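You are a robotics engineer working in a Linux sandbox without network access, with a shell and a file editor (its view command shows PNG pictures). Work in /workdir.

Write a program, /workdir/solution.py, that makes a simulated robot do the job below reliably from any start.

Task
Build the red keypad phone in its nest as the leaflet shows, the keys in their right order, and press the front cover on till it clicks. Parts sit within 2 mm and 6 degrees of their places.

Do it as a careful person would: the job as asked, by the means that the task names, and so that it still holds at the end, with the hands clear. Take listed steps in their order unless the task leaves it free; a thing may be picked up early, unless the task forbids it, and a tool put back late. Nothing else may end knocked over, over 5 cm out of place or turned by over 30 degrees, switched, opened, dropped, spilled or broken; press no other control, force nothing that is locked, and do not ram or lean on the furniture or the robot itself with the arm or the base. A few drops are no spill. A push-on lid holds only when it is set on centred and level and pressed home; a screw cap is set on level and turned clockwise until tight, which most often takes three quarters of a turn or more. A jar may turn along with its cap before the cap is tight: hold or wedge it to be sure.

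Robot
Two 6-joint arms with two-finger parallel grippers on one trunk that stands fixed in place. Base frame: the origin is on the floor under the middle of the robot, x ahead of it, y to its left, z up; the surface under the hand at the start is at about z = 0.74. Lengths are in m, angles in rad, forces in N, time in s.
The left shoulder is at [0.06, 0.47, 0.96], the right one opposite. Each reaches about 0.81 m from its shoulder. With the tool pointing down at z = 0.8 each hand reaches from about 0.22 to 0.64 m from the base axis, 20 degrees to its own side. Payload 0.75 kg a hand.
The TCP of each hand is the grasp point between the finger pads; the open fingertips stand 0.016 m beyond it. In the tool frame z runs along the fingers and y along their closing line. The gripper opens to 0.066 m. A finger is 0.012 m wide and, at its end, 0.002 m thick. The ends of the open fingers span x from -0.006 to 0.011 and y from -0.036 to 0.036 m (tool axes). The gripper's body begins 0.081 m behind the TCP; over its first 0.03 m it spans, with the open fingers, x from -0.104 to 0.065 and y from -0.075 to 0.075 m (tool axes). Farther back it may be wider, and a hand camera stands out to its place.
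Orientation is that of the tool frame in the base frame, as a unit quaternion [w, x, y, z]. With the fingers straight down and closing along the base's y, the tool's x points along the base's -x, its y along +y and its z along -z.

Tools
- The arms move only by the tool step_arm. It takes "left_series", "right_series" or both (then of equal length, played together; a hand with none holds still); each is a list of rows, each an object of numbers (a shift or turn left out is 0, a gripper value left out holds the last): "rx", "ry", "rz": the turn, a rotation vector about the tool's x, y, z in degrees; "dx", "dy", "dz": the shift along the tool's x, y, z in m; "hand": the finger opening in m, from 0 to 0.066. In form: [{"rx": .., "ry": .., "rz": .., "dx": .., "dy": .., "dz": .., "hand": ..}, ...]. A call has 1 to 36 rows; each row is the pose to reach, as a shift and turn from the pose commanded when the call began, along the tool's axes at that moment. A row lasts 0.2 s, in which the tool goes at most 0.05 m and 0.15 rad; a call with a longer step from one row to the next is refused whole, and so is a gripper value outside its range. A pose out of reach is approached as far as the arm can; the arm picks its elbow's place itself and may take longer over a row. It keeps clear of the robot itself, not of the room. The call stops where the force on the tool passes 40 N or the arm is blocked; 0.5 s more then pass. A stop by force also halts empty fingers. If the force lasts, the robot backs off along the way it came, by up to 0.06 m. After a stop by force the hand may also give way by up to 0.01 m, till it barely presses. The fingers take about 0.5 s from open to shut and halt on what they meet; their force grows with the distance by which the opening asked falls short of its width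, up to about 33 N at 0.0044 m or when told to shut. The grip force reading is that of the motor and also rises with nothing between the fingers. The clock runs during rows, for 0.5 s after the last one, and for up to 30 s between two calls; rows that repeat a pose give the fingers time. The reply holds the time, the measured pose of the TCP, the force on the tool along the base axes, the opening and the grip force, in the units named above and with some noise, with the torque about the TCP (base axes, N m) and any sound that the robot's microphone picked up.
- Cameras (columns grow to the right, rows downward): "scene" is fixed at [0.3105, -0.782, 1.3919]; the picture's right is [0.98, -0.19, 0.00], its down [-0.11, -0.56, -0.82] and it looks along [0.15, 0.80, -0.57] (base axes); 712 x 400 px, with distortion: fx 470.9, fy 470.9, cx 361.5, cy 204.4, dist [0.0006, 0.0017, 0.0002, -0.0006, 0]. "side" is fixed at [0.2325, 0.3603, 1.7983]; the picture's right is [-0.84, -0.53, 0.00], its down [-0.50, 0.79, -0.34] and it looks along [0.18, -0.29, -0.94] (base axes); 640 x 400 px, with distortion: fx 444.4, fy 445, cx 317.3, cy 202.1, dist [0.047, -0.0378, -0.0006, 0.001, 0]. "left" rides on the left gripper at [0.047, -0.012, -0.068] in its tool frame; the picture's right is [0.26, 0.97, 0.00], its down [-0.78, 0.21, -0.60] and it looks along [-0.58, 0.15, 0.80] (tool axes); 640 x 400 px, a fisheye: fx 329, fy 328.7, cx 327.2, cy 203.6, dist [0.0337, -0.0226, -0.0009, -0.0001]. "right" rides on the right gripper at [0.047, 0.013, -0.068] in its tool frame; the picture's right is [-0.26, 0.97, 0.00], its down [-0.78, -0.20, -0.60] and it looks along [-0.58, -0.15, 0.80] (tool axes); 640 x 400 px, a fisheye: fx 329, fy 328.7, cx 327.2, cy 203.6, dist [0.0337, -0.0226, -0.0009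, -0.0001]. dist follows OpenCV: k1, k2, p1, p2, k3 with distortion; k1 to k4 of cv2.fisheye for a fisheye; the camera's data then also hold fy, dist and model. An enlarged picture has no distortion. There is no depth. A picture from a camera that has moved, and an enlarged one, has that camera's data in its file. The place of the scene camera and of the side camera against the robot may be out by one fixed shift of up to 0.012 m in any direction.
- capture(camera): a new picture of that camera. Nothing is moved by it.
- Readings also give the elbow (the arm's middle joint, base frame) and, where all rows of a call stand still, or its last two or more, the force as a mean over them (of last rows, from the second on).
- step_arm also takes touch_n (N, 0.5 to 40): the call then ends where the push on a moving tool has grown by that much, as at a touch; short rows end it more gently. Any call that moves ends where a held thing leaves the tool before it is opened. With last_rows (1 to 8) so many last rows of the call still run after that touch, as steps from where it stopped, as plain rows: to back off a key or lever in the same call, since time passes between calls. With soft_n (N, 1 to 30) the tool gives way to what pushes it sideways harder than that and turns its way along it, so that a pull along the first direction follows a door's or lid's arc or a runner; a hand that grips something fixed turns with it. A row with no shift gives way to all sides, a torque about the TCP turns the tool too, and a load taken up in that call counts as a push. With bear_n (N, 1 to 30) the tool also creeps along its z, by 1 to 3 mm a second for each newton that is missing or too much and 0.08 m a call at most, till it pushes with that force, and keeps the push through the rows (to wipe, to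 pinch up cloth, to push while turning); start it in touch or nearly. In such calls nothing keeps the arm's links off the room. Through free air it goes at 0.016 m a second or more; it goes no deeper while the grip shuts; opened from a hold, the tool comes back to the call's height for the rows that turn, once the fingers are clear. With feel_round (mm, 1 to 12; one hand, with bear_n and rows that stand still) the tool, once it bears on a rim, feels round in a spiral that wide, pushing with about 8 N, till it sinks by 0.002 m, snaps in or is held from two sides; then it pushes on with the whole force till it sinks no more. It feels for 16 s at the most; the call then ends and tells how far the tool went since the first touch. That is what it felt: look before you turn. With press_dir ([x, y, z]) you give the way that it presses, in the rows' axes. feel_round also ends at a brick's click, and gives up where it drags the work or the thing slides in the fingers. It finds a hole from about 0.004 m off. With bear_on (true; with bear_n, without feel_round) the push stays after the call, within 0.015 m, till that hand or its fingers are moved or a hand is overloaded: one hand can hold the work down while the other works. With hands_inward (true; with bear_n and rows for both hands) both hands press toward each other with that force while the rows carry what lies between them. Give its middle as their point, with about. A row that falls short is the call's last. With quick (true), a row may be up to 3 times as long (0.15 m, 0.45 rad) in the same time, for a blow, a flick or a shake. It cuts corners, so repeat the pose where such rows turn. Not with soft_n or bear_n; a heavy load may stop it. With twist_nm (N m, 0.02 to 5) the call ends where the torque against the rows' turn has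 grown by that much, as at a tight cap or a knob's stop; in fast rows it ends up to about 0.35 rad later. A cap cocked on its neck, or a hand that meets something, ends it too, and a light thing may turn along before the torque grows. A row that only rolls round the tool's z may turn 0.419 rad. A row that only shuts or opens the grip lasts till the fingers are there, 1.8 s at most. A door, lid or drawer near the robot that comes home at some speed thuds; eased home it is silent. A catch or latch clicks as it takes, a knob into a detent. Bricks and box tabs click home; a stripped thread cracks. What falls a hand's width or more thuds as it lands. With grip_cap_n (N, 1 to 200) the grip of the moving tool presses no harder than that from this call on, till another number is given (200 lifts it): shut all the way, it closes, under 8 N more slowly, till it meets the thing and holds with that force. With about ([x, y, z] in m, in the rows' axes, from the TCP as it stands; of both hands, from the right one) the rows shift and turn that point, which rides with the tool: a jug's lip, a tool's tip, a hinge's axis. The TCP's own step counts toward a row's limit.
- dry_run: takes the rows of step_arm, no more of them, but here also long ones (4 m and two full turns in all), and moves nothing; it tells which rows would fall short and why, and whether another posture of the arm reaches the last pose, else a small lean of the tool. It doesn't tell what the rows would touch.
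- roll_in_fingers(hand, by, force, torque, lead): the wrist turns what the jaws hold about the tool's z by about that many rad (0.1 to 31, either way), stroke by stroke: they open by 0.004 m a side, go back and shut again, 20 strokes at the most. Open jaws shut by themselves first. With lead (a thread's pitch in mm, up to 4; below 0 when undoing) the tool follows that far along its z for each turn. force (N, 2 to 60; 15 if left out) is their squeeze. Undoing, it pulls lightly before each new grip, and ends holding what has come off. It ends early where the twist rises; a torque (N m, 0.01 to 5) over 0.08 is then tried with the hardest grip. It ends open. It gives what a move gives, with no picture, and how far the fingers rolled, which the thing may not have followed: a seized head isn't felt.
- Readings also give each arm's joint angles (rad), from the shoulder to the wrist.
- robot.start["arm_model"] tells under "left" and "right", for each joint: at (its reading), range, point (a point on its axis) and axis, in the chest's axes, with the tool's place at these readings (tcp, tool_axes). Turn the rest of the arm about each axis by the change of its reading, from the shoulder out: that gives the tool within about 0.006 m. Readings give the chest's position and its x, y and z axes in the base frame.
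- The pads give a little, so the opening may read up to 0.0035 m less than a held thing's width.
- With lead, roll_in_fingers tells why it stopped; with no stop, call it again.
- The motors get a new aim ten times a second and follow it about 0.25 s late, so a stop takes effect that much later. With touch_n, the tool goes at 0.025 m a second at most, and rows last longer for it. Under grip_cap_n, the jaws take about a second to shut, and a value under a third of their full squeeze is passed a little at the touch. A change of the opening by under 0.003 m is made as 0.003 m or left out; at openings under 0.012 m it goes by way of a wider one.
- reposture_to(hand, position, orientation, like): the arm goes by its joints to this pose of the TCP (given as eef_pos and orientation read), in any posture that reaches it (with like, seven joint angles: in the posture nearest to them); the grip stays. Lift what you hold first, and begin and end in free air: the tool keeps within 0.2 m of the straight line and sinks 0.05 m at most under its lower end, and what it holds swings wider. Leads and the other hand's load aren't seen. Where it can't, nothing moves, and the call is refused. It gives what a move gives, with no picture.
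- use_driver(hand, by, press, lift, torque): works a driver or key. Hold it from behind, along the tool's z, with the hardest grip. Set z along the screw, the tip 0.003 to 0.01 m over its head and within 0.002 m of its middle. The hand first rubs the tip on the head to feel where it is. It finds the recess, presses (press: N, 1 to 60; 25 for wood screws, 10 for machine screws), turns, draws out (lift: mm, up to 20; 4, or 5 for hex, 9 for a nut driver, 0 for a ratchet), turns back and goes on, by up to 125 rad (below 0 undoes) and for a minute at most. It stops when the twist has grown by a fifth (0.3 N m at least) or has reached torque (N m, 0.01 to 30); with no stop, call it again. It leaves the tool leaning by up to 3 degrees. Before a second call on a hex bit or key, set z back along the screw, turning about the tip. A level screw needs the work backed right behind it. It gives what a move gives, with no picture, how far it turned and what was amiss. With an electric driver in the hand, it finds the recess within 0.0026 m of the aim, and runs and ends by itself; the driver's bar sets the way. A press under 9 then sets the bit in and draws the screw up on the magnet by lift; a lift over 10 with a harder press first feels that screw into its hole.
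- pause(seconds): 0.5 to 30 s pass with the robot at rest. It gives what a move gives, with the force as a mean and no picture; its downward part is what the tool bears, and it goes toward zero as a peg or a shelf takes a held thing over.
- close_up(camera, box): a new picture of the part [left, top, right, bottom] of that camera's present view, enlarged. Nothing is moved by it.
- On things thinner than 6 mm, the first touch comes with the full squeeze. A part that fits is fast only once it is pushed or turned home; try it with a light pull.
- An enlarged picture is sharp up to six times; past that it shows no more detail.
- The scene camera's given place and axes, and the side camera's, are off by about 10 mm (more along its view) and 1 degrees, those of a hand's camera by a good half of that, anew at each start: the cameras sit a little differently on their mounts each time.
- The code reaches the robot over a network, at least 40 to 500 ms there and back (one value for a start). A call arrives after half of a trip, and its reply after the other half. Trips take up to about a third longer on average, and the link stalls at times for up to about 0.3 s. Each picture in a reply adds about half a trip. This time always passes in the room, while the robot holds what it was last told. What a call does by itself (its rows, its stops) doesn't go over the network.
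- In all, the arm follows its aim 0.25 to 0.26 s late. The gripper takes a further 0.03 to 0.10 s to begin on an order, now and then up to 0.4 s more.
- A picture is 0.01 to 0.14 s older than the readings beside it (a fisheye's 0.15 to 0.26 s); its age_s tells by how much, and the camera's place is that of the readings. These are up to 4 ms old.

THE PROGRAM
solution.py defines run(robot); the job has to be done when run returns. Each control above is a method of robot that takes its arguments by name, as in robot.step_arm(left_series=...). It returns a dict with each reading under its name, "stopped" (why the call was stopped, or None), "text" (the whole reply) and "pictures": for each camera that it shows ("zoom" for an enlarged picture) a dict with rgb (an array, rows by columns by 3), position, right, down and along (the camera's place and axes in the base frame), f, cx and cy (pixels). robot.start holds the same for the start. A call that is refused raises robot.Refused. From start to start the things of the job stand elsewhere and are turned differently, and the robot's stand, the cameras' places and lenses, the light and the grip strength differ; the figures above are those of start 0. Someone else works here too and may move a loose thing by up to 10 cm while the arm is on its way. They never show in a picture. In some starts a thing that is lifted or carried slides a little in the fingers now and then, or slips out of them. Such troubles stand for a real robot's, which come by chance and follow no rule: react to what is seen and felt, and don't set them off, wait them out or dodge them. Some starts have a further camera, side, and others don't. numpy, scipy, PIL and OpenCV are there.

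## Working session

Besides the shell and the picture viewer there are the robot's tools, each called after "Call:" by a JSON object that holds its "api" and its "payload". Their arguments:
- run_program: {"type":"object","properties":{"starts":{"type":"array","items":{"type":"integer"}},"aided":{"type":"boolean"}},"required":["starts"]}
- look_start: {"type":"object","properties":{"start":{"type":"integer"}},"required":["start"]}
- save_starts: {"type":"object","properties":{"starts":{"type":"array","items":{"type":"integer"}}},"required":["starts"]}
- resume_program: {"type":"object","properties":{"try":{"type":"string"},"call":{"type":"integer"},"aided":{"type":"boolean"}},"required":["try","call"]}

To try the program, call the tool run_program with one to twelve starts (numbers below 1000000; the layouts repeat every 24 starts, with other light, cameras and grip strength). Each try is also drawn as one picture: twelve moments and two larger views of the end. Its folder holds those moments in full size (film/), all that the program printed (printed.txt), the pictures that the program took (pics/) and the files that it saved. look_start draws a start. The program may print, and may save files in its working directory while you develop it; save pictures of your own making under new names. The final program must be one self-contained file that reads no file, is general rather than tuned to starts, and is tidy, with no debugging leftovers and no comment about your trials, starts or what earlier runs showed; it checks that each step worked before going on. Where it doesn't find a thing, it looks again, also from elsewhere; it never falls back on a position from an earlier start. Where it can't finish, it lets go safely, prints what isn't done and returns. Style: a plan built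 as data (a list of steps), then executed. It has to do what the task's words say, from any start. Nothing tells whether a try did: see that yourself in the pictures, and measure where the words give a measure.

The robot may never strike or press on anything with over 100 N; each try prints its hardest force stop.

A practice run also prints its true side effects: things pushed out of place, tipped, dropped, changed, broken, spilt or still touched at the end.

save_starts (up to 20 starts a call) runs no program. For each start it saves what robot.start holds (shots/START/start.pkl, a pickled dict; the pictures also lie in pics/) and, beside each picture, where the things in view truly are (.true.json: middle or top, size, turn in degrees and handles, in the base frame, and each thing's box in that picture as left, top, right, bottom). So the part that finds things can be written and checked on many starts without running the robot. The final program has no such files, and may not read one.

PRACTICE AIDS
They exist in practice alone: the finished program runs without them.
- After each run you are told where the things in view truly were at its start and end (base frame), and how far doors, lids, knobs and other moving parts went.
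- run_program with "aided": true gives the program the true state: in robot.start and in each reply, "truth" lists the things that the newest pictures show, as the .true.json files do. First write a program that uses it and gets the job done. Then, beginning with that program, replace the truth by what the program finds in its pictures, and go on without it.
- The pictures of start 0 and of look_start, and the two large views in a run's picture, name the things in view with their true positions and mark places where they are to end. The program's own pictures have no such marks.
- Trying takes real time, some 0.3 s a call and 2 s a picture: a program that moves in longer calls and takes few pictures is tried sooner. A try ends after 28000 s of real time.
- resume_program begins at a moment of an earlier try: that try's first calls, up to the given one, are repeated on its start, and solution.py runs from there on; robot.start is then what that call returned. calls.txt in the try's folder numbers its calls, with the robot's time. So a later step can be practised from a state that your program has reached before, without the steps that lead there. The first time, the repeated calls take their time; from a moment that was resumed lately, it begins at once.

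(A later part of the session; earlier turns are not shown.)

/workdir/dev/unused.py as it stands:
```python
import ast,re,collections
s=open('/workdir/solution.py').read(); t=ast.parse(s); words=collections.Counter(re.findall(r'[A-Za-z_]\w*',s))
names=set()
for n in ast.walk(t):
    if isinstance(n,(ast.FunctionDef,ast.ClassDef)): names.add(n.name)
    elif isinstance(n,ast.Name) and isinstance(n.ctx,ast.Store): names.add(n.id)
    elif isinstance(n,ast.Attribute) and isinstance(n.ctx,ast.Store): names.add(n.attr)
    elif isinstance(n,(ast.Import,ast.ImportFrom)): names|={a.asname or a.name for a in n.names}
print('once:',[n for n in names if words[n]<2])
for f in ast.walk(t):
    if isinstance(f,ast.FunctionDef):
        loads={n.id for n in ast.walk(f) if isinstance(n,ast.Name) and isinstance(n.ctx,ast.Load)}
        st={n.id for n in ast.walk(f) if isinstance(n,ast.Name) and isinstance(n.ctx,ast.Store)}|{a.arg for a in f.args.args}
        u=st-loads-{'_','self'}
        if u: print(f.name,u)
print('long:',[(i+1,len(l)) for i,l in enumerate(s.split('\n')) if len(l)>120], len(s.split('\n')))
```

View /workdir/dev/v.png

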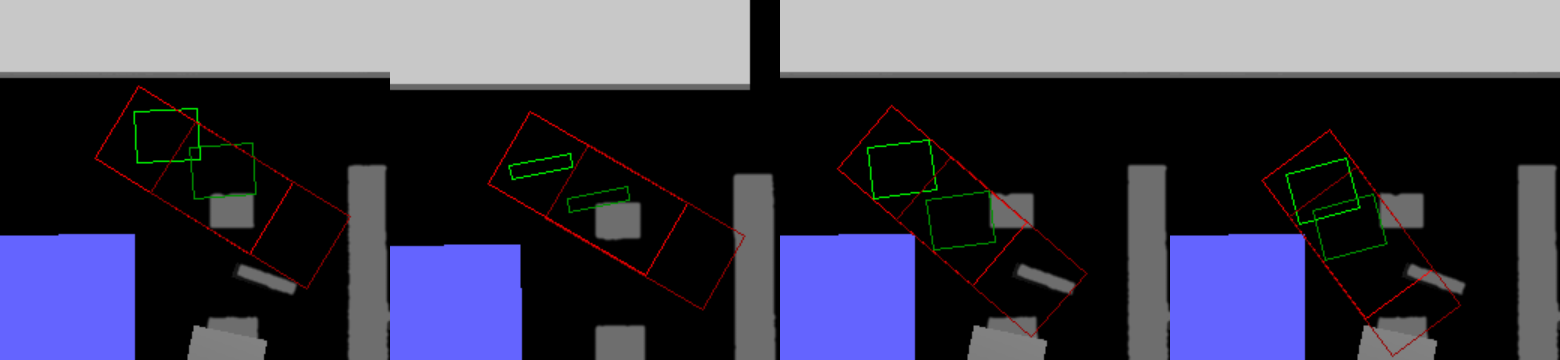

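```bash
cd /workdir/dev; export OMP_NUM_THREADS=1 OPENBLAS_NUM_THREADS=1; cat build.sh; ./build.sh; python unused.py | head -20; awk 'length>120{print FILENAME": "FNR}' ../solution.py; wc -l ../solution.py; cat cap.py; ls ../runs | tail -5
```

```text
#!/bin/bash
cat /workdir/src/*.py "$@" > /workdir/solution.py
once: []
long: [(2073, 121)] 2738
../solution.py: 2073
2737 ../solution.py
_photo2=Arm.photo
def photo(self,*a,**k):
    if G['t']>CAP: log('TIME CAP'); raise RuntimeError('time cap')
    return _photo2(self,*a,**k)
Arm.photo=photo
CAP=2800
047_start4
047_start409
047_start410
047_start6
047_start7
```

```bash
cd /workdir/src; cat 7_job.py
```

```text
# ---------------------------------------------------------------- the plan

@dataclass
class Seat:
    """Put a part on its support, at this place in the support's frame, between guides this tall.

    It is let go with this gap over them, and only when it is this near along its own x and y. All in mm.
    """
    part: str
    support: str
    at: tuple
    guide: float
    near: tuple = (0.5, 0.5)
    gap: float = 1.0


@dataclass
class Press:
    """Press a seated part home at this point (mm, in its frame)."""
    part: str
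    point: tuple


KEY_ROW = {"guide": 2.4, "near": (0.55, 0.3), "gap": 1.6}
PLAN = [
    Seat("back shell", "nest", (0, 0, NEST_TOP + 1.45), 3.0, (1.1, 1.0)),
    Seat("motor", "back shell", (14.5, 34, SHELL_FLOOR), 2.7, gap=0.2),
    Seat("speaker", "back shell", (-10.5, 34, SHELL_FLOOR), 2.7),
    Seat("battery", "back shell", (0, -18, SHELL_FLOOR), 2.7, (0.6, 0.6)),
    Seat("board", "back shell", (0, 0, BOARD_SEAT), 4.9, (0.7, 0.6)),
    Seat("earpiece", "board", (0, 52.4, BOARD_TOP), 2.0, (0.45, 0.45)),
    Seat("display", "board", (0, 27, BOARD_TOP), 2.0),
    Seat("key frame", "board", (0, -27, BOARD_TOP), 3.7, (0.6, 0.6)),
    Seat("call row", "key frame", (0, 25, 0), **KEY_ROW),
    Seat("row 123", "key frame", (0, 14, 0), **KEY_ROW),
    Seat("row 456", "key frame", (0, 3, 0), **KEY_ROW),
    Seat("row 789", "key frame", (0, -8, 0), **KEY_ROW),
    Seat("row *0#", "key frame", (0, -19, 0), **KEY_ROW),
    Seat("front cover", "back shell", (0, 0, SHELL_RIM + 0.9), 1.7, (0.7, 0.6), 1.5),
    Press("front cover", (0, 9.5))]
SEATS = {step.part: step for step in PLAN if isinstance(step, Seat)}


def place_in_nest(name):
    return np.zeros(3) if name == "nest" else place_in_nest(SEATS[name].support) + SEATS[name].at


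@functools.cache
def phone_of(*names):
    """The nest with these parts in their seats, as one shape."""
    return assembled([(NEST, np.zeros(3))] + [(SHAPES[name], place_in_nest(name)) for name in names])


# ---------------------------------------------------------------- the workplace

TABLE_HEIGHT = 0.74
OVERVIEWS = ((0.45, 0.1, 25), (0.45, 0.1, 55), (0.48, 0.22, 25), (0.42, 0.02, 35))
NEST_VIEWS = (((0, 0, 1), 2.2), ((-0.7, 0, 1), -0.8), ((0, 0.7, 1), 0.7), ((-0.5, 0.5, 1), -2.4),
              ((-0.6, -0.3, 1), 0.8), ((0.3, 0.5, 1), 2.4), ((-0.9, 0.2, 1), 2.6))
WORK_AREA = (np.array([0.24, -0.44]), np.array([0.76, 0.55]))
SURVEY_SLANTS = ((0, 0, 1), (-0.4, 0.3, 1), (-0.3, -0.4, 1))
MOST_SURVEYS = 8
PHONE_DOUBT = spread(1.5 * MM, 0.5 * DEG)
SEATED_DOUBT = spread(0.7 * MM, 2 * DEG)
SUPPORT_DOUBT = spread(np.array([0.7, 0.7, 0.3]) * MM, np.array([0.3, 0.3, 0.8]) * DEG)


def side_for(point):
    return "left" if point[1] > -0.02 else "right"


def corner_gap(shape, first, second):
    """How far the corners of a shape in one pose are from those in another, sideways and upward."""
    gaps = carry(second, shape.corners) - carry(first, shape.corners)
    return np.array([np.linalg.norm(gaps[:, :2], axis=1).max(), np.abs(gaps[:, 2]).max()])


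def overlapping(first, second):
    """Whether of two (shape, pose) pairs one has its middle within the other's outline."""
    return any((np.abs((inverse(place) @ other)[:2, 3]) < shape.size[:2] / 2).all()
               for (shape, place), (_, other) in ((first, second), (second, first)))


class Workplace:
    """The arms, the table, the nest and the parts, as far as they have been measured."""

    def __init__(self, robot):
        self.table = Table(TABLE_HEIGHT)
        self.arms = {side: Arm(robot, side, self.table) for side in ("right", "left")}
        self.calibration = Calibration(list(self.arms.values()))
        self.nest = self.active = None
        self.seated, self.pressed, self.loose, self.overviews = [], [], {}, []
        self.blamed = {name: [] for name in SEATS}
        self.unseen = {}
        self.surveys = self.misses = 0

    def use(self, side):
        """The arm on this side, with the other one out of its way."""
        if self.active != side:
            self.arms["left" if side == "right" else "right"].park()
            self.active = side
        return self.arms[side]

    @property
    def phone(self):
        return phone_of(*self.seated)

    @property
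    def has_clicked(self):
        return sum(arm.clicks for arm in self.arms.values()) > 0

    def is_on_nest(self, point):
        return self.table.terrain(self.table.nest).at(point)

    def seat_of(self, name):
        return self.nest @ pose(None, place_in_nest(name) * MM)

    def is_in_seat(self, name, seen, lenience=1.0):
        shape = SHAPES[name]
        tolerance = np.array([2 * MM, np.clip(0.62 * SEATS[name].guide, 1.25, 2) * MM + 0.008 * shape.radius])
        seat = self.seat_of(name)
        return (corner_gap(shape, seat, squared_up(name, seen, seat).pose) < lenience * tolerance).all()

    def note_seated(self, name):
        self.seated.append(name)
        self.remember(name, [])

    def unseat(self, name):
        self.seated.remove(name)
        self.remember(name, [Estimate(self.seat_of(name), SEATED_DOUBT)])

    def shift_in(self, picture, name, place):
        """The frame that moves the known phone, and above all a part's support, onto that in a picture.

        The part itself is at this place, where it hides some of the phone.
        """
        view, support = copy.copy(picture), SEATS[name].support
        view.hiding = [(SHAPES[name], place), *picture.hiding]
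        seen = fit(view, self.phone, Estimate(self.nest, PHONE_DOUBT), camera_doubt=NO_DOUBT)
        shift = seen.pose @ inverse(self.nest) if seen.score > 0.4 else np.eye(4)
        if support not in self.seated:
            return shift
        number = self.seated.index(support)
        view.hiding += [(SHAPES[later], shift @ self.seat_of(later)) for later in self.seated[number + 1:]]
        seen = fit(view, SHAPES[support], Estimate(shift @ self.seat_of(support), SUPPORT_DOUBT),
                   [(phone_of(*self.seated[:number]), shift @ self.nest)], NO_DOUBT)
        return seen.pose @ inverse(self.seat_of(support)) if seen.score > 0.45 else shift

    def uncovered(self, *newest):
        """The seated parts that have neither a later one on them nor one of these (shape, pose) pairs."""
        things = [(SHAPES[name], self.seat_of(name)) for name in self.seated] + list(newest)
        return [name for number, name in enumerate(self.seated)
                if not any(overlapping(things[number], later) for later in things[number + 1:])]

    def review(self, pictures, newest):
        """Take back the uncovered parts that two pictures no longer show in their seats."""
        for name in self.uncovered(newest):
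            guess = Estimate(self.seat_of(name), SEATED_DOUBT)
            behind = [(phone_of(*(other for other in self.seated if other != name)), self.nest), newest]
            sightings = [fit(picture, SHAPES[name], guess, behind) for picture in pictures]
            sure = max(conviction(picture, name, seen) for picture, seen in zip(pictures, sightings))
            if sure <= 0 or not self.is_in_seat(name, fused(*sightings), 1.25):
                self.unseat(name)

    def recheck(self):
        """Take back each uncovered part that a close look of its own does not show in its seat."""
        for name in self.uncovered():
            if name in self.seated:
                self.unseat(name)
                if self.is_in_seat(name, self.locate(name)):
                    self.note_seated(name)

    def loose_things(self, but=None):
        return [(SHAPES[name], places[0].pose) for name, places in self.loose.items() if places and name != but]

    def remember(self, name, places):
        self.loose[name] = places
        self.table.furnish(self.loose_things())

    def sight_nest(self, arm, picture, known):
        guesses = [Estimate(self.calibration.nest, spread(0.004, 2 * DEG))] if known else []
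        for _ in range(2):
            seen = max((recognise(picture, {"nest": NEST}, guess)[1] for guess in guesses),
                       key=lambda estimate: estimate.score, default=None)
            if seen and seen.score > 0.5 and (seen.pose[:3, 1] @ self.calibration.nest[:3, 1] > 0.9
                                              or not self.calibration.has_nest):
                if not self.calibration.has_nest:
                    self.calibration.guess_nest(seen.pose, TABLE_HEIGHT)
                self.calibration.add(arm, picture, seen, of_nest=True)
                return True
            guesses = search(picture, NEST, "top", TABLE_HEIGHT)
        return False

    def calibrate(self, side):
        arm, sign = self.use(side), 1 if side == "left" else -1
        fingers_seen = nest_seen = False
        for number, (x, y, lean) in enumerate(OVERVIEWS):
            if number >= 2 and fingers_seen and nest_seen:
                break
            arm.go(joints_at(side, tool_pose([x, y * sign, TABLE_HEIGHT + 0.24], np.pi, lean * DEG)), WIDE_OPEN)
            fingers_seen = fingers_seen or self.calibration.add_fingers(arm)
            picture = arm.photo()
            nest_seen |= self.sight_nest(arm, picture, nest_seen)
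            self.overviews.append(picture)
        if not (fingers_seen and nest_seen):
            raise Trouble("the %s camera does not find the nest and its own fingers" % side)
        self.table.redraw(self.overviews)
        self.table.find_leaflet(self.calibration.nest)
        sights = 0
        for (x, y, z), spin in NEST_VIEWS:
            picture = arm.look(self.calibration.nest[:3, 3], 0.19, 0.1, (x, y * sign, z), spin * sign)
            sights += self.sight_nest(arm, picture, True)
        if sights < 4:
            raise Trouble("the %s arm could not be calibrated" % side)
        self.nest = self.calibration.nest
        self.table.height = self.nest[2, 3]

    def survey(self):
        """Picture all of the work area that is not known to be bare, and find the loose parts in it."""
        if self.surveys >= MOST_SURVEYS:
            raise Trouble("the table has been searched in vain")
        table, pictures = self.table, []
        slant = SURVEY_SLANTS[self.surveys % len(SURVEY_SLANTS)]
        spots = np.mgrid[tuple(slice(low, high, 0.008) for low, high in zip(*WORK_AREA))].reshape(2, -1).T
        spots = np.column_stack([spots, np.full(len(spots), table.height)])
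        spots = spots[table.terrain(~widened(table.nest | (table.leaflet > 0), 0.012)).at(spots)]
        if self.surveys:
            table.bare[:] = False
        while len(spots := spots[~table.terrain(table.bare).at(spots)]):
            first = spots[np.argmax(spots[:, 1] * (1 if self.active == "left" or not pictures else -1))]
            near = np.linalg.norm(spots - first, axis=1) < 0.11
            aim = spots[near].mean(axis=0)
            pictures.append(self.use(side_for(aim)).look(aim, 0.22, 0.125, slant))
            shown = table.terrain(~widened(~table.note(pictures[-1]), 0.02)).at(spots)
            spots = spots[~shown & (np.linalg.norm(spots - first, axis=1) > 0.03)]
        if not self.surveys:
            table.redraw(self.overviews + pictures)
            table.find_leaflet(self.nest)
        self.surveys += 1
        self.loose = self.find(pictures, [name for name in SEATS if name not in self.seated], {})
        table.furnish(self.loose_things())

    def find(self, pictures, names, known, phone=()):
        return {name: [squared_up(name, seen, self.seat_of(name)) for seen in places if not self.is_rack(name, seen)]
                for name, places in find_parts(pictures, names, known, self.table, phone).items()}

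    def is_rack(self, name, seen):
        """Whether the blank side of a part that has been handled seems to show where something has always stood."""
        shape = SHAPES[name]
        return (bool(self.blamed[name]) and shape.radius > TINY and face_up(seen.pose) != "top"
                and self.table.fixed[self.table.footprint(shape, seen.pose)].mean() > 0.75)

    def inspect(self, name, guess):
        """Whether the part lies near a guess, by a close look from two sides, which change after each miss."""
        centre, radius = middle_of(name, guess), SHAPES[name].radius
        if on_nest := self.is_on_nest(centre):
            centre, radius = (centre + carry(self.nest, UP * 0.02)) / 2, max(radius, 0.05)
        arm = self.use(side_for(centre))
        inward = unit((SHOULDER[arm.side] - centre) * (1, 1, 0))
        across = about_z(self.misses * 65 * DEG) @ np.cross(UP, inward)
        toward = UP + 0.15 * inward + (name in ROUND) * 0.7 * (-1) ** self.misses * guess.pose[:3, 2] * (1, 1, 0)
        try:
            pictures = [arm.look(centre, 0.135 + 0.5 * radius, radius + 0.025, toward + aside * across)
                        for aside in (-0.45, 0.45)]
        except Trouble:
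            self.misses += 1
            return False
        for picture in pictures:
            if on_nest:
                picture.move(inverse(self.shift_in(picture, name, guess.pose)))
            self.table.note(picture)
        sure, member, seen = study(pictures, name, guess.loosened(1.5 * MM, 3 * DEG), self.table.height,
                                   [(self.phone, self.nest)])
        if sure <= 0 or not rests_near(member, seen, self.table.height) or self.is_rack(name, seen):
            self.misses += 1
            return False
        self.misses = 0
        self.table.fixed &= ~widened(self.table.footprint(SHAPES[name], seen.pose), 5 * MM)
        if face_up(seen.pose) != "top":
            member = name
        if member not in self.seated:
            self.remember(member, [on_a_face(member, squared_up(member, seen, guess.pose))])
            if on_nest:
                self.review(pictures, (SHAPES[member], seen.pose))
        return member == name

    def look_round(self, name, centre):
        """Where a part may be that has gone from a place."""
        arm, pictures = self.use(side_for(centre)), []
        for x, y in ((-0.05, -0.05), (-0.05, 0.05), (0.04, 0)):
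            with contextlib.suppress(Trouble):
                pictures.append(arm.look(centre + (x, y, 0), 0.22, 0.125))
                self.table.note(pictures[-1])
        known = {other: places[0] for other, places in self.loose.items() if places and other != name}
        return self.find(pictures, [name], known, [(self.phone, self.nest)]).get(name, [])

    def locate(self, name):
        """A part's estimate, from a close look; it is searched for, farther and farther afield, if need be."""
        last = self.loose.get(name, [])[:1]

        def guesses():
            yield from self.loose.get(name, [])[:3]
            for seen in last:
                yield from self.look_round(name, middle_of(name, seen))[:3] + last
            for _ in SURVEY_SLANTS:
                self.survey()
                yield from self.loose.get(name, [])[:3] + self.look_round(name, self.nest[:3, 3])[:3]

        if not any(self.inspect(name, guess) for guess in guesses()):
            self.remember(name, last)
            raise Trouble("the %s is not to be found" % name)
        return self.loose[name][0]


# ---------------------------------------------------------------- handling the parts

GRIP_FORCE = 14
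HOLD_DOUBT = (1.0 * MM, 3 * DEG)
MOVES_PER_PART = 20
MOST_BLAME = 14
LOOKS = 4
LINING_UP = 3.0

# How far a part may have slid and turned in the fingers, and how much better that has to fit a picture.
SLIPS = ((0.01 * MM, 0.01 * DEG, 0.0), (0.5 * MM, 0.8 * DEG, 0.12), (1.5 * MM, 3 * DEG, 0.2), (4 * MM, 12 * DEG, 0.3))
SWINGS, SWUNG = np.array([-50, -25, 25, 50]) * DEG, (4 * MM, 12 * DEG, 0.42)
SURE_HOLD, FAIR_HOLD, UNKNOWN_HOLD = 0.5, 0.35, 0.15


class Handling:
    """Brings one part from wherever it lies into its seat."""

    def __init__(self, place, step):
        self.place, self.step, self.name, self.shape = place, step, step.part, SHAPES[step.part]
        self.arm = self.held = self.width = None
        self.lifted = False

    def planner(self):
        return Planner(self.place, self.step)

    def photo(self, guess, least_radius=0.0):
        return self.arm.photo(middle_of(self.name, guess), max(self.shape.radius + 0.01, least_radius))

    def sight(self, guess):
        """The part near a guess, in a new picture. Missed twice in one place, it is taken to show too poorly."""
        picture, behind = self.photo(guess), [(self.place.phone, self.place.nest)]

        def sureness(seen):
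            return max(conviction(picture, self.name, seen), (seen.score - 0.55) / 2)

        seen = fit(picture, self.shape, guess, behind, start=guess.loosened(1 * MM, 0))
        if sureness(seen) < 0.35:
            wider = guess.loosened(4 * MM, 12 * DEG)
            other = fit(picture, self.shape, wider, behind)
            seen = other if sureness(other) > max(1.3 * sureness(seen), 0) else seen
        if sureness(seen) > 0:
            return squared_up(self.name, seen, guess.pose)
        before, self.place.unseen[self.name] = self.place.unseen.get(self.name), guess
        if before is None or np.linalg.norm(middle_of(self.name, guess) - middle_of(self.name, before)) > 2.5 * MM:
            raise Lost("the %s is not where it was" % self.name)
        return guess

    def is_holding(self):
        return self.arm.opening > max(self.width - 3 * MM, 0.5 * self.width)

    def note_hold(self, held):
        self.held, self.arm.load = held, carry(held.pose, self.shape.corners)

    def measure_hold(self, picture, holds, slips, shift=np.eye(4)):
        """Find which of these poses the part has in the tool's frame, or how it has slipped from one."""
        if not self.is_holding():
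            raise Lost("the %s is not in the fingers" % self.name)
        tool, behind = self.arm.tool, [(self.place.phone, shift @ self.place.nest)]

        def account(hold, slide, roll, handicap):
            guess = Estimate(tool @ hold, spread(slide, roll))
            start = guess.loosened(min(3 * slide, 1.5 * MM), min(3 * roll, 2 * DEG))
            seen = squared_up(self.name, fit(picture, self.shape, guess, behind, NO_DOUBT, start=start), guess.pose)
            risen = (middle_of(self.name, seen) - middle_of(self.name, guess))[2]
            turned = np.linalg.norm(difference(guess.pose, seen.pose)[3:])
            return seen.score - handicap - 0.12 * max(risen / MM - 0.5, 0) - 0.01 * turned / DEG, seen

        accounts = [account(hold, *slip) for hold in holds for slip in slips]
        if max(seen.score for _, seen in accounts) < SURE_HOLD:
            accounts += [account(turned_about(TIP, about_y(angle)) @ holds[-1], *SWUNG) for angle in SWINGS]
        self.note_hold(max(accounts, key=lambda pair: pair[0])[1].moved(inverse(tool)))

    def sight_phone(self):
        """Check the hold in a new picture, and return how far the phone seems shifted there."""
        held = self.held.moved(self.arm.tool)
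        picture = self.photo(held, 0.05)
        shift = self.place.shift_in(picture, self.name, held.pose)
        self.measure_hold(picture, [self.held.pose], SLIPS, shift)
        if self.held.score < UNKNOWN_HOLD:
            raise Trouble("the %s cannot be made out in the fingers" % self.name)
        return shift

    def reach_for(self, move, seen):
        """Bring the open fingers down beside the part; return its estimate and the tool pose aimed at."""
        arm, grasp = self.place.use(move.arm.side), move.grasp
        tool = seen.pose @ grasp.hold
        away = unit(UP - tool[:3, 1] * tool[2, 1])
        hover = arm.solve(shifted(tool, away * HOVER))
        arm.go(arm.solve(shifted(tool, UP * HOVER)) if hover is None else hover, WIDE_OPEN)
        seen = self.sight(seen.loosened(0.6 * MM, 0.4 * DEG))
        self.place.loose[self.name] = [seen]
        if corner_gap(self.shape, tool @ inverse(grasp.hold), seen.pose).max() > 5 * MM:
            raise Lost("the %s has moved" % self.name)
        tool, table = seen.pose @ grasp.hold, self.place.table.height_under(self.shape, seen.pose)
        arm.slide(shifted(tool, away * 0.01), move.opening)
        tips = finger_points(move.opening, (0,))
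        lowest = 0.0 if grasp.ledge else carry(tool, tips)[:, 2].min() - table
        if lowest < 0.9 * MM:
            short = arm.land(shifted(tool, -UP * lowest), tips, min(1.0 * MM, (move.opening - grasp.width) / 4))
        else:
            arm.settle(shifted(tool, away * 0.008), tips, np.array([1.3, 1.3, 2.8]) * MM)
            arm.slide(shifted(tool, away * 0.5 * MM))
            short = -arm.settle(tool, tips, np.array([1.0, 1.0, 0.65]) * MM)[2]
        if short > 2.8 * MM:
            raise Trouble("the fingers do not get down beside the %s" % self.name)
        return seen, tool

    def pick(self, move, seen):
        arm, grasp = self.arm, move.grasp
        seen, aimed = self.reach_for(move, seen)
        self.width = grasp.width
        arm.grip(0.0, grip_cap_n=GRIP_FORCE)
        self.width, centred = arm.opening + 0.8 * MM, carry(inverse(aimed) @ arm.tool, TIP) * (0, 1, 0)
        self.note_hold(seen.moved(shifted(inverse(arm.tool), centred)))
        if not -3.5 * MM - 0.2 * grasp.room < self.width - grasp.width < 3 * MM + grasp.room:
            raise Trouble("the fingers have missed the %s" % self.name)
        start = arm.tool
        try:
            arm.slide(shifted(start, UP * HOVER))
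        finally:
            self.lifted = arm.tool[2, 3] > start[2, 3] + 0.3 * HOVER
        holds = [self.held.pose] + ([] if grasp.square is None else [inverse(grasp.square)])
        if grasp.width < NARROW and grasp.room > 4 * MM and self.width < grasp.width + 0.2 * grasp.room:
            del holds[0]
        self.measure_hold(self.photo(self.held.moved(arm.tool)), holds, SLIPS[1:])
        self.place.table.vacate(self.shape, seen.pose)

    def let_go(self):
        """Open the fingers a little and draw them away upward."""
        arm = self.arm
        if self.held is not None:
            self.place.loose[self.name] = [self.held.moved(arm.tool).loosened(*HOLD_DOUBT)]
        self.held, self.lifted, arm.load = None, False, np.zeros((0, 3))
        if self.width is not None:
            arm.grip(max(arm.opening, self.width) + RELEASE)
        arm.swing(TIP, 8 * MM)
        arm.slide(shifted(arm.tool, UP * HOVER))

    def grasp(self):
        return Grasp(inverse(self.held.pose), self.width)

    def carry_over(self, target):
        """Bring the held part to hover over a target."""
        joints = self.arm.solve(shifted(target @ inverse(self.held.pose), UP * HOVER))
        if joints is None:
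            raise Trouble("the %s cannot be put down as it is held" % self.name)
        self.arm.go(joints)

    def put_on_table(self, planner, target):
        self.carry_over(target)
        goal = shifted(target @ inverse(self.held.pose), UP * max(-planner.finger_room(self.grasp(), target), 0))
        self.arm.land(goal, self.arm.load, 4 * MM)
        self.arm.relax()
        self.let_go()

    def put_in_seat(self, planner, target):
        """Hold the part just over its guides, and let it slip in once pictures and readings agree that it is true."""
        arm, goal = self.arm, None
        tolerance = np.append(np.array(self.step.near) * MM, 0.9 * MM + 0.004 * self.shape.radius)
        self.carry_over(target)
        arm.slide(shifted(planner.release_over(self.grasp(), target) @ inverse(self.held.pose), UP * 7 * MM))
        for look in range(LOOKS):
            before, shift = goal, self.sight_phone()
            goal = shift @ planner.release_over(self.grasp(), target) @ inverse(self.held.pose)
            if not look:
                above = shifted(goal, UP * LINING_UP * MM)
                arm.slide(above)
                for stage in (above, goal):
                    arm.settle(stage, arm.load, 1.6 * tolerance, yaw_of(target))
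                continue
            arm.settle(goal, arm.load, tolerance, yaw_of(target), steady=True)
            if (np.abs((carry(goal, arm.load) - carry(before, arm.load)) @ target[:3, :3]) < 1.2 * tolerance).all():
                break
        if (np.abs((carry(goal, arm.load) - carry(arm.tool, arm.load)) @ target[:3, :3]) > 4 * tolerance).any():
            arm.slide(shifted(arm.tool, UP * HOVER))
            raise Trouble("the %s cannot be brought over its seat" % self.name)
        self.let_go()

    def recover(self, planner):
        """Free the hand after a trouble; what it has lifted is set down on the table."""
        arm = self.arm
        for _ in range(3 * self.lifted):
            with contextlib.suppress(Trouble):
                arm.grip(0.0)
                if self.is_holding():
                    return self.put_on_table(planner, planner.anywhere(arm, self.grasp()))
                fall = np.median(planner.gaps(carry(arm.tool, arm.load))) - self.shape.size[2] / 2
                self.held.pose = inverse(arm.tool) @ shifted(arm.tool @ self.held.pose, -UP * fall)
            if not (self.lifted and self.is_holding()):
                break
        return self.let_go()

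    def move(self, seen, may_seat=True):
        """Make one move with the part from where it was seen: into its seat, or to a better place on the table."""
        blamed = self.place.blamed[self.name]
        if len(blamed) >= MOVES_PER_PART:
            raise Trouble("the %s could not be seated" % self.name)
        planner = self.planner()
        move = planner.best_move(seen.pose, blamed, may_seat)
        is_far = self.name != RAKE and np.linalg.norm(from_shoulder(middle_of(self.name, seen))) > EASY_REACH
        if is_far and (move.cost == np.inf or sum(blame for _, blame in blamed) > MOST_BLAME):
            raking = Raking(self.place, self.name, seen)
            if raking.planner().seats:
                return raking.move(self.place.locate(RAKE))
        if move.cost == np.inf:
            self.place.survey()
            raise Trouble("no hand can take the %s and put it down" % self.name)
        self.arm = move.arm
        try:
            self.pick(move, seen)
            put = planner.move_as_held(self.arm, self.grasp(), move.to_seat and self.held.score > FAIR_HOLD)
            (self.put_in_seat if put.to_seat else self.put_on_table)(planner, put.target)
            blamed.append((move.grasp.hold, 0.7))
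        except Trouble as trouble:
            blamed.append((move.grasp.hold, 0.0 if isinstance(trouble, Lost) and not self.lifted else 4.0))
            self.recover(planner)

    def advance(self):
        """Look where the part is, and unless that is its seat or another has left its own, move it."""
        place = self.place
        seated, seen = len(place.seated), place.locate(self.name)
        if place.is_in_seat(self.name, seen):
            place.note_seated(self.name)
        elif len(place.seated) == seated:
            self.move(seen)


class Raking(Handling):
    """Takes the cover, draws a part that lies too far away nearer with it, and lays it down again."""

    def __init__(self, place, name, seen):
        super().__init__(place, SEATS[RAKE])
        self.far_name, self.far_seen = name, seen

    def planner(self):
        return RakePlanner(self.place, self.far_name, self.far_seen.pose)

    def put_in_seat(self, planner, target):
        arm, pull = self.arm, planner.pull_from(target)
        self.carry_over(target)
        arm.land(target @ inverse(self.held.pose), arm.load, 2.5 * MM)
        for way in (pull, RAKE_GAP * (UP - unit(pull)), UP * HOVER):
            arm.slide(shifted(arm.tool, way))
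        drawn = self.far_seen.moved(pose(None, pull - 2 * RAKE_GAP * unit(pull))).loosened(5 * MM, 15 * DEG)
        self.place.remember(self.far_name, [drawn])
        self.measure_hold(self.photo(self.held.moved(arm.tool)), [self.held.pose], SLIPS[1:])
        usual = super().planner()
        self.put_on_table(usual, usual.move_as_held(arm, self.grasp(), False).target)
```

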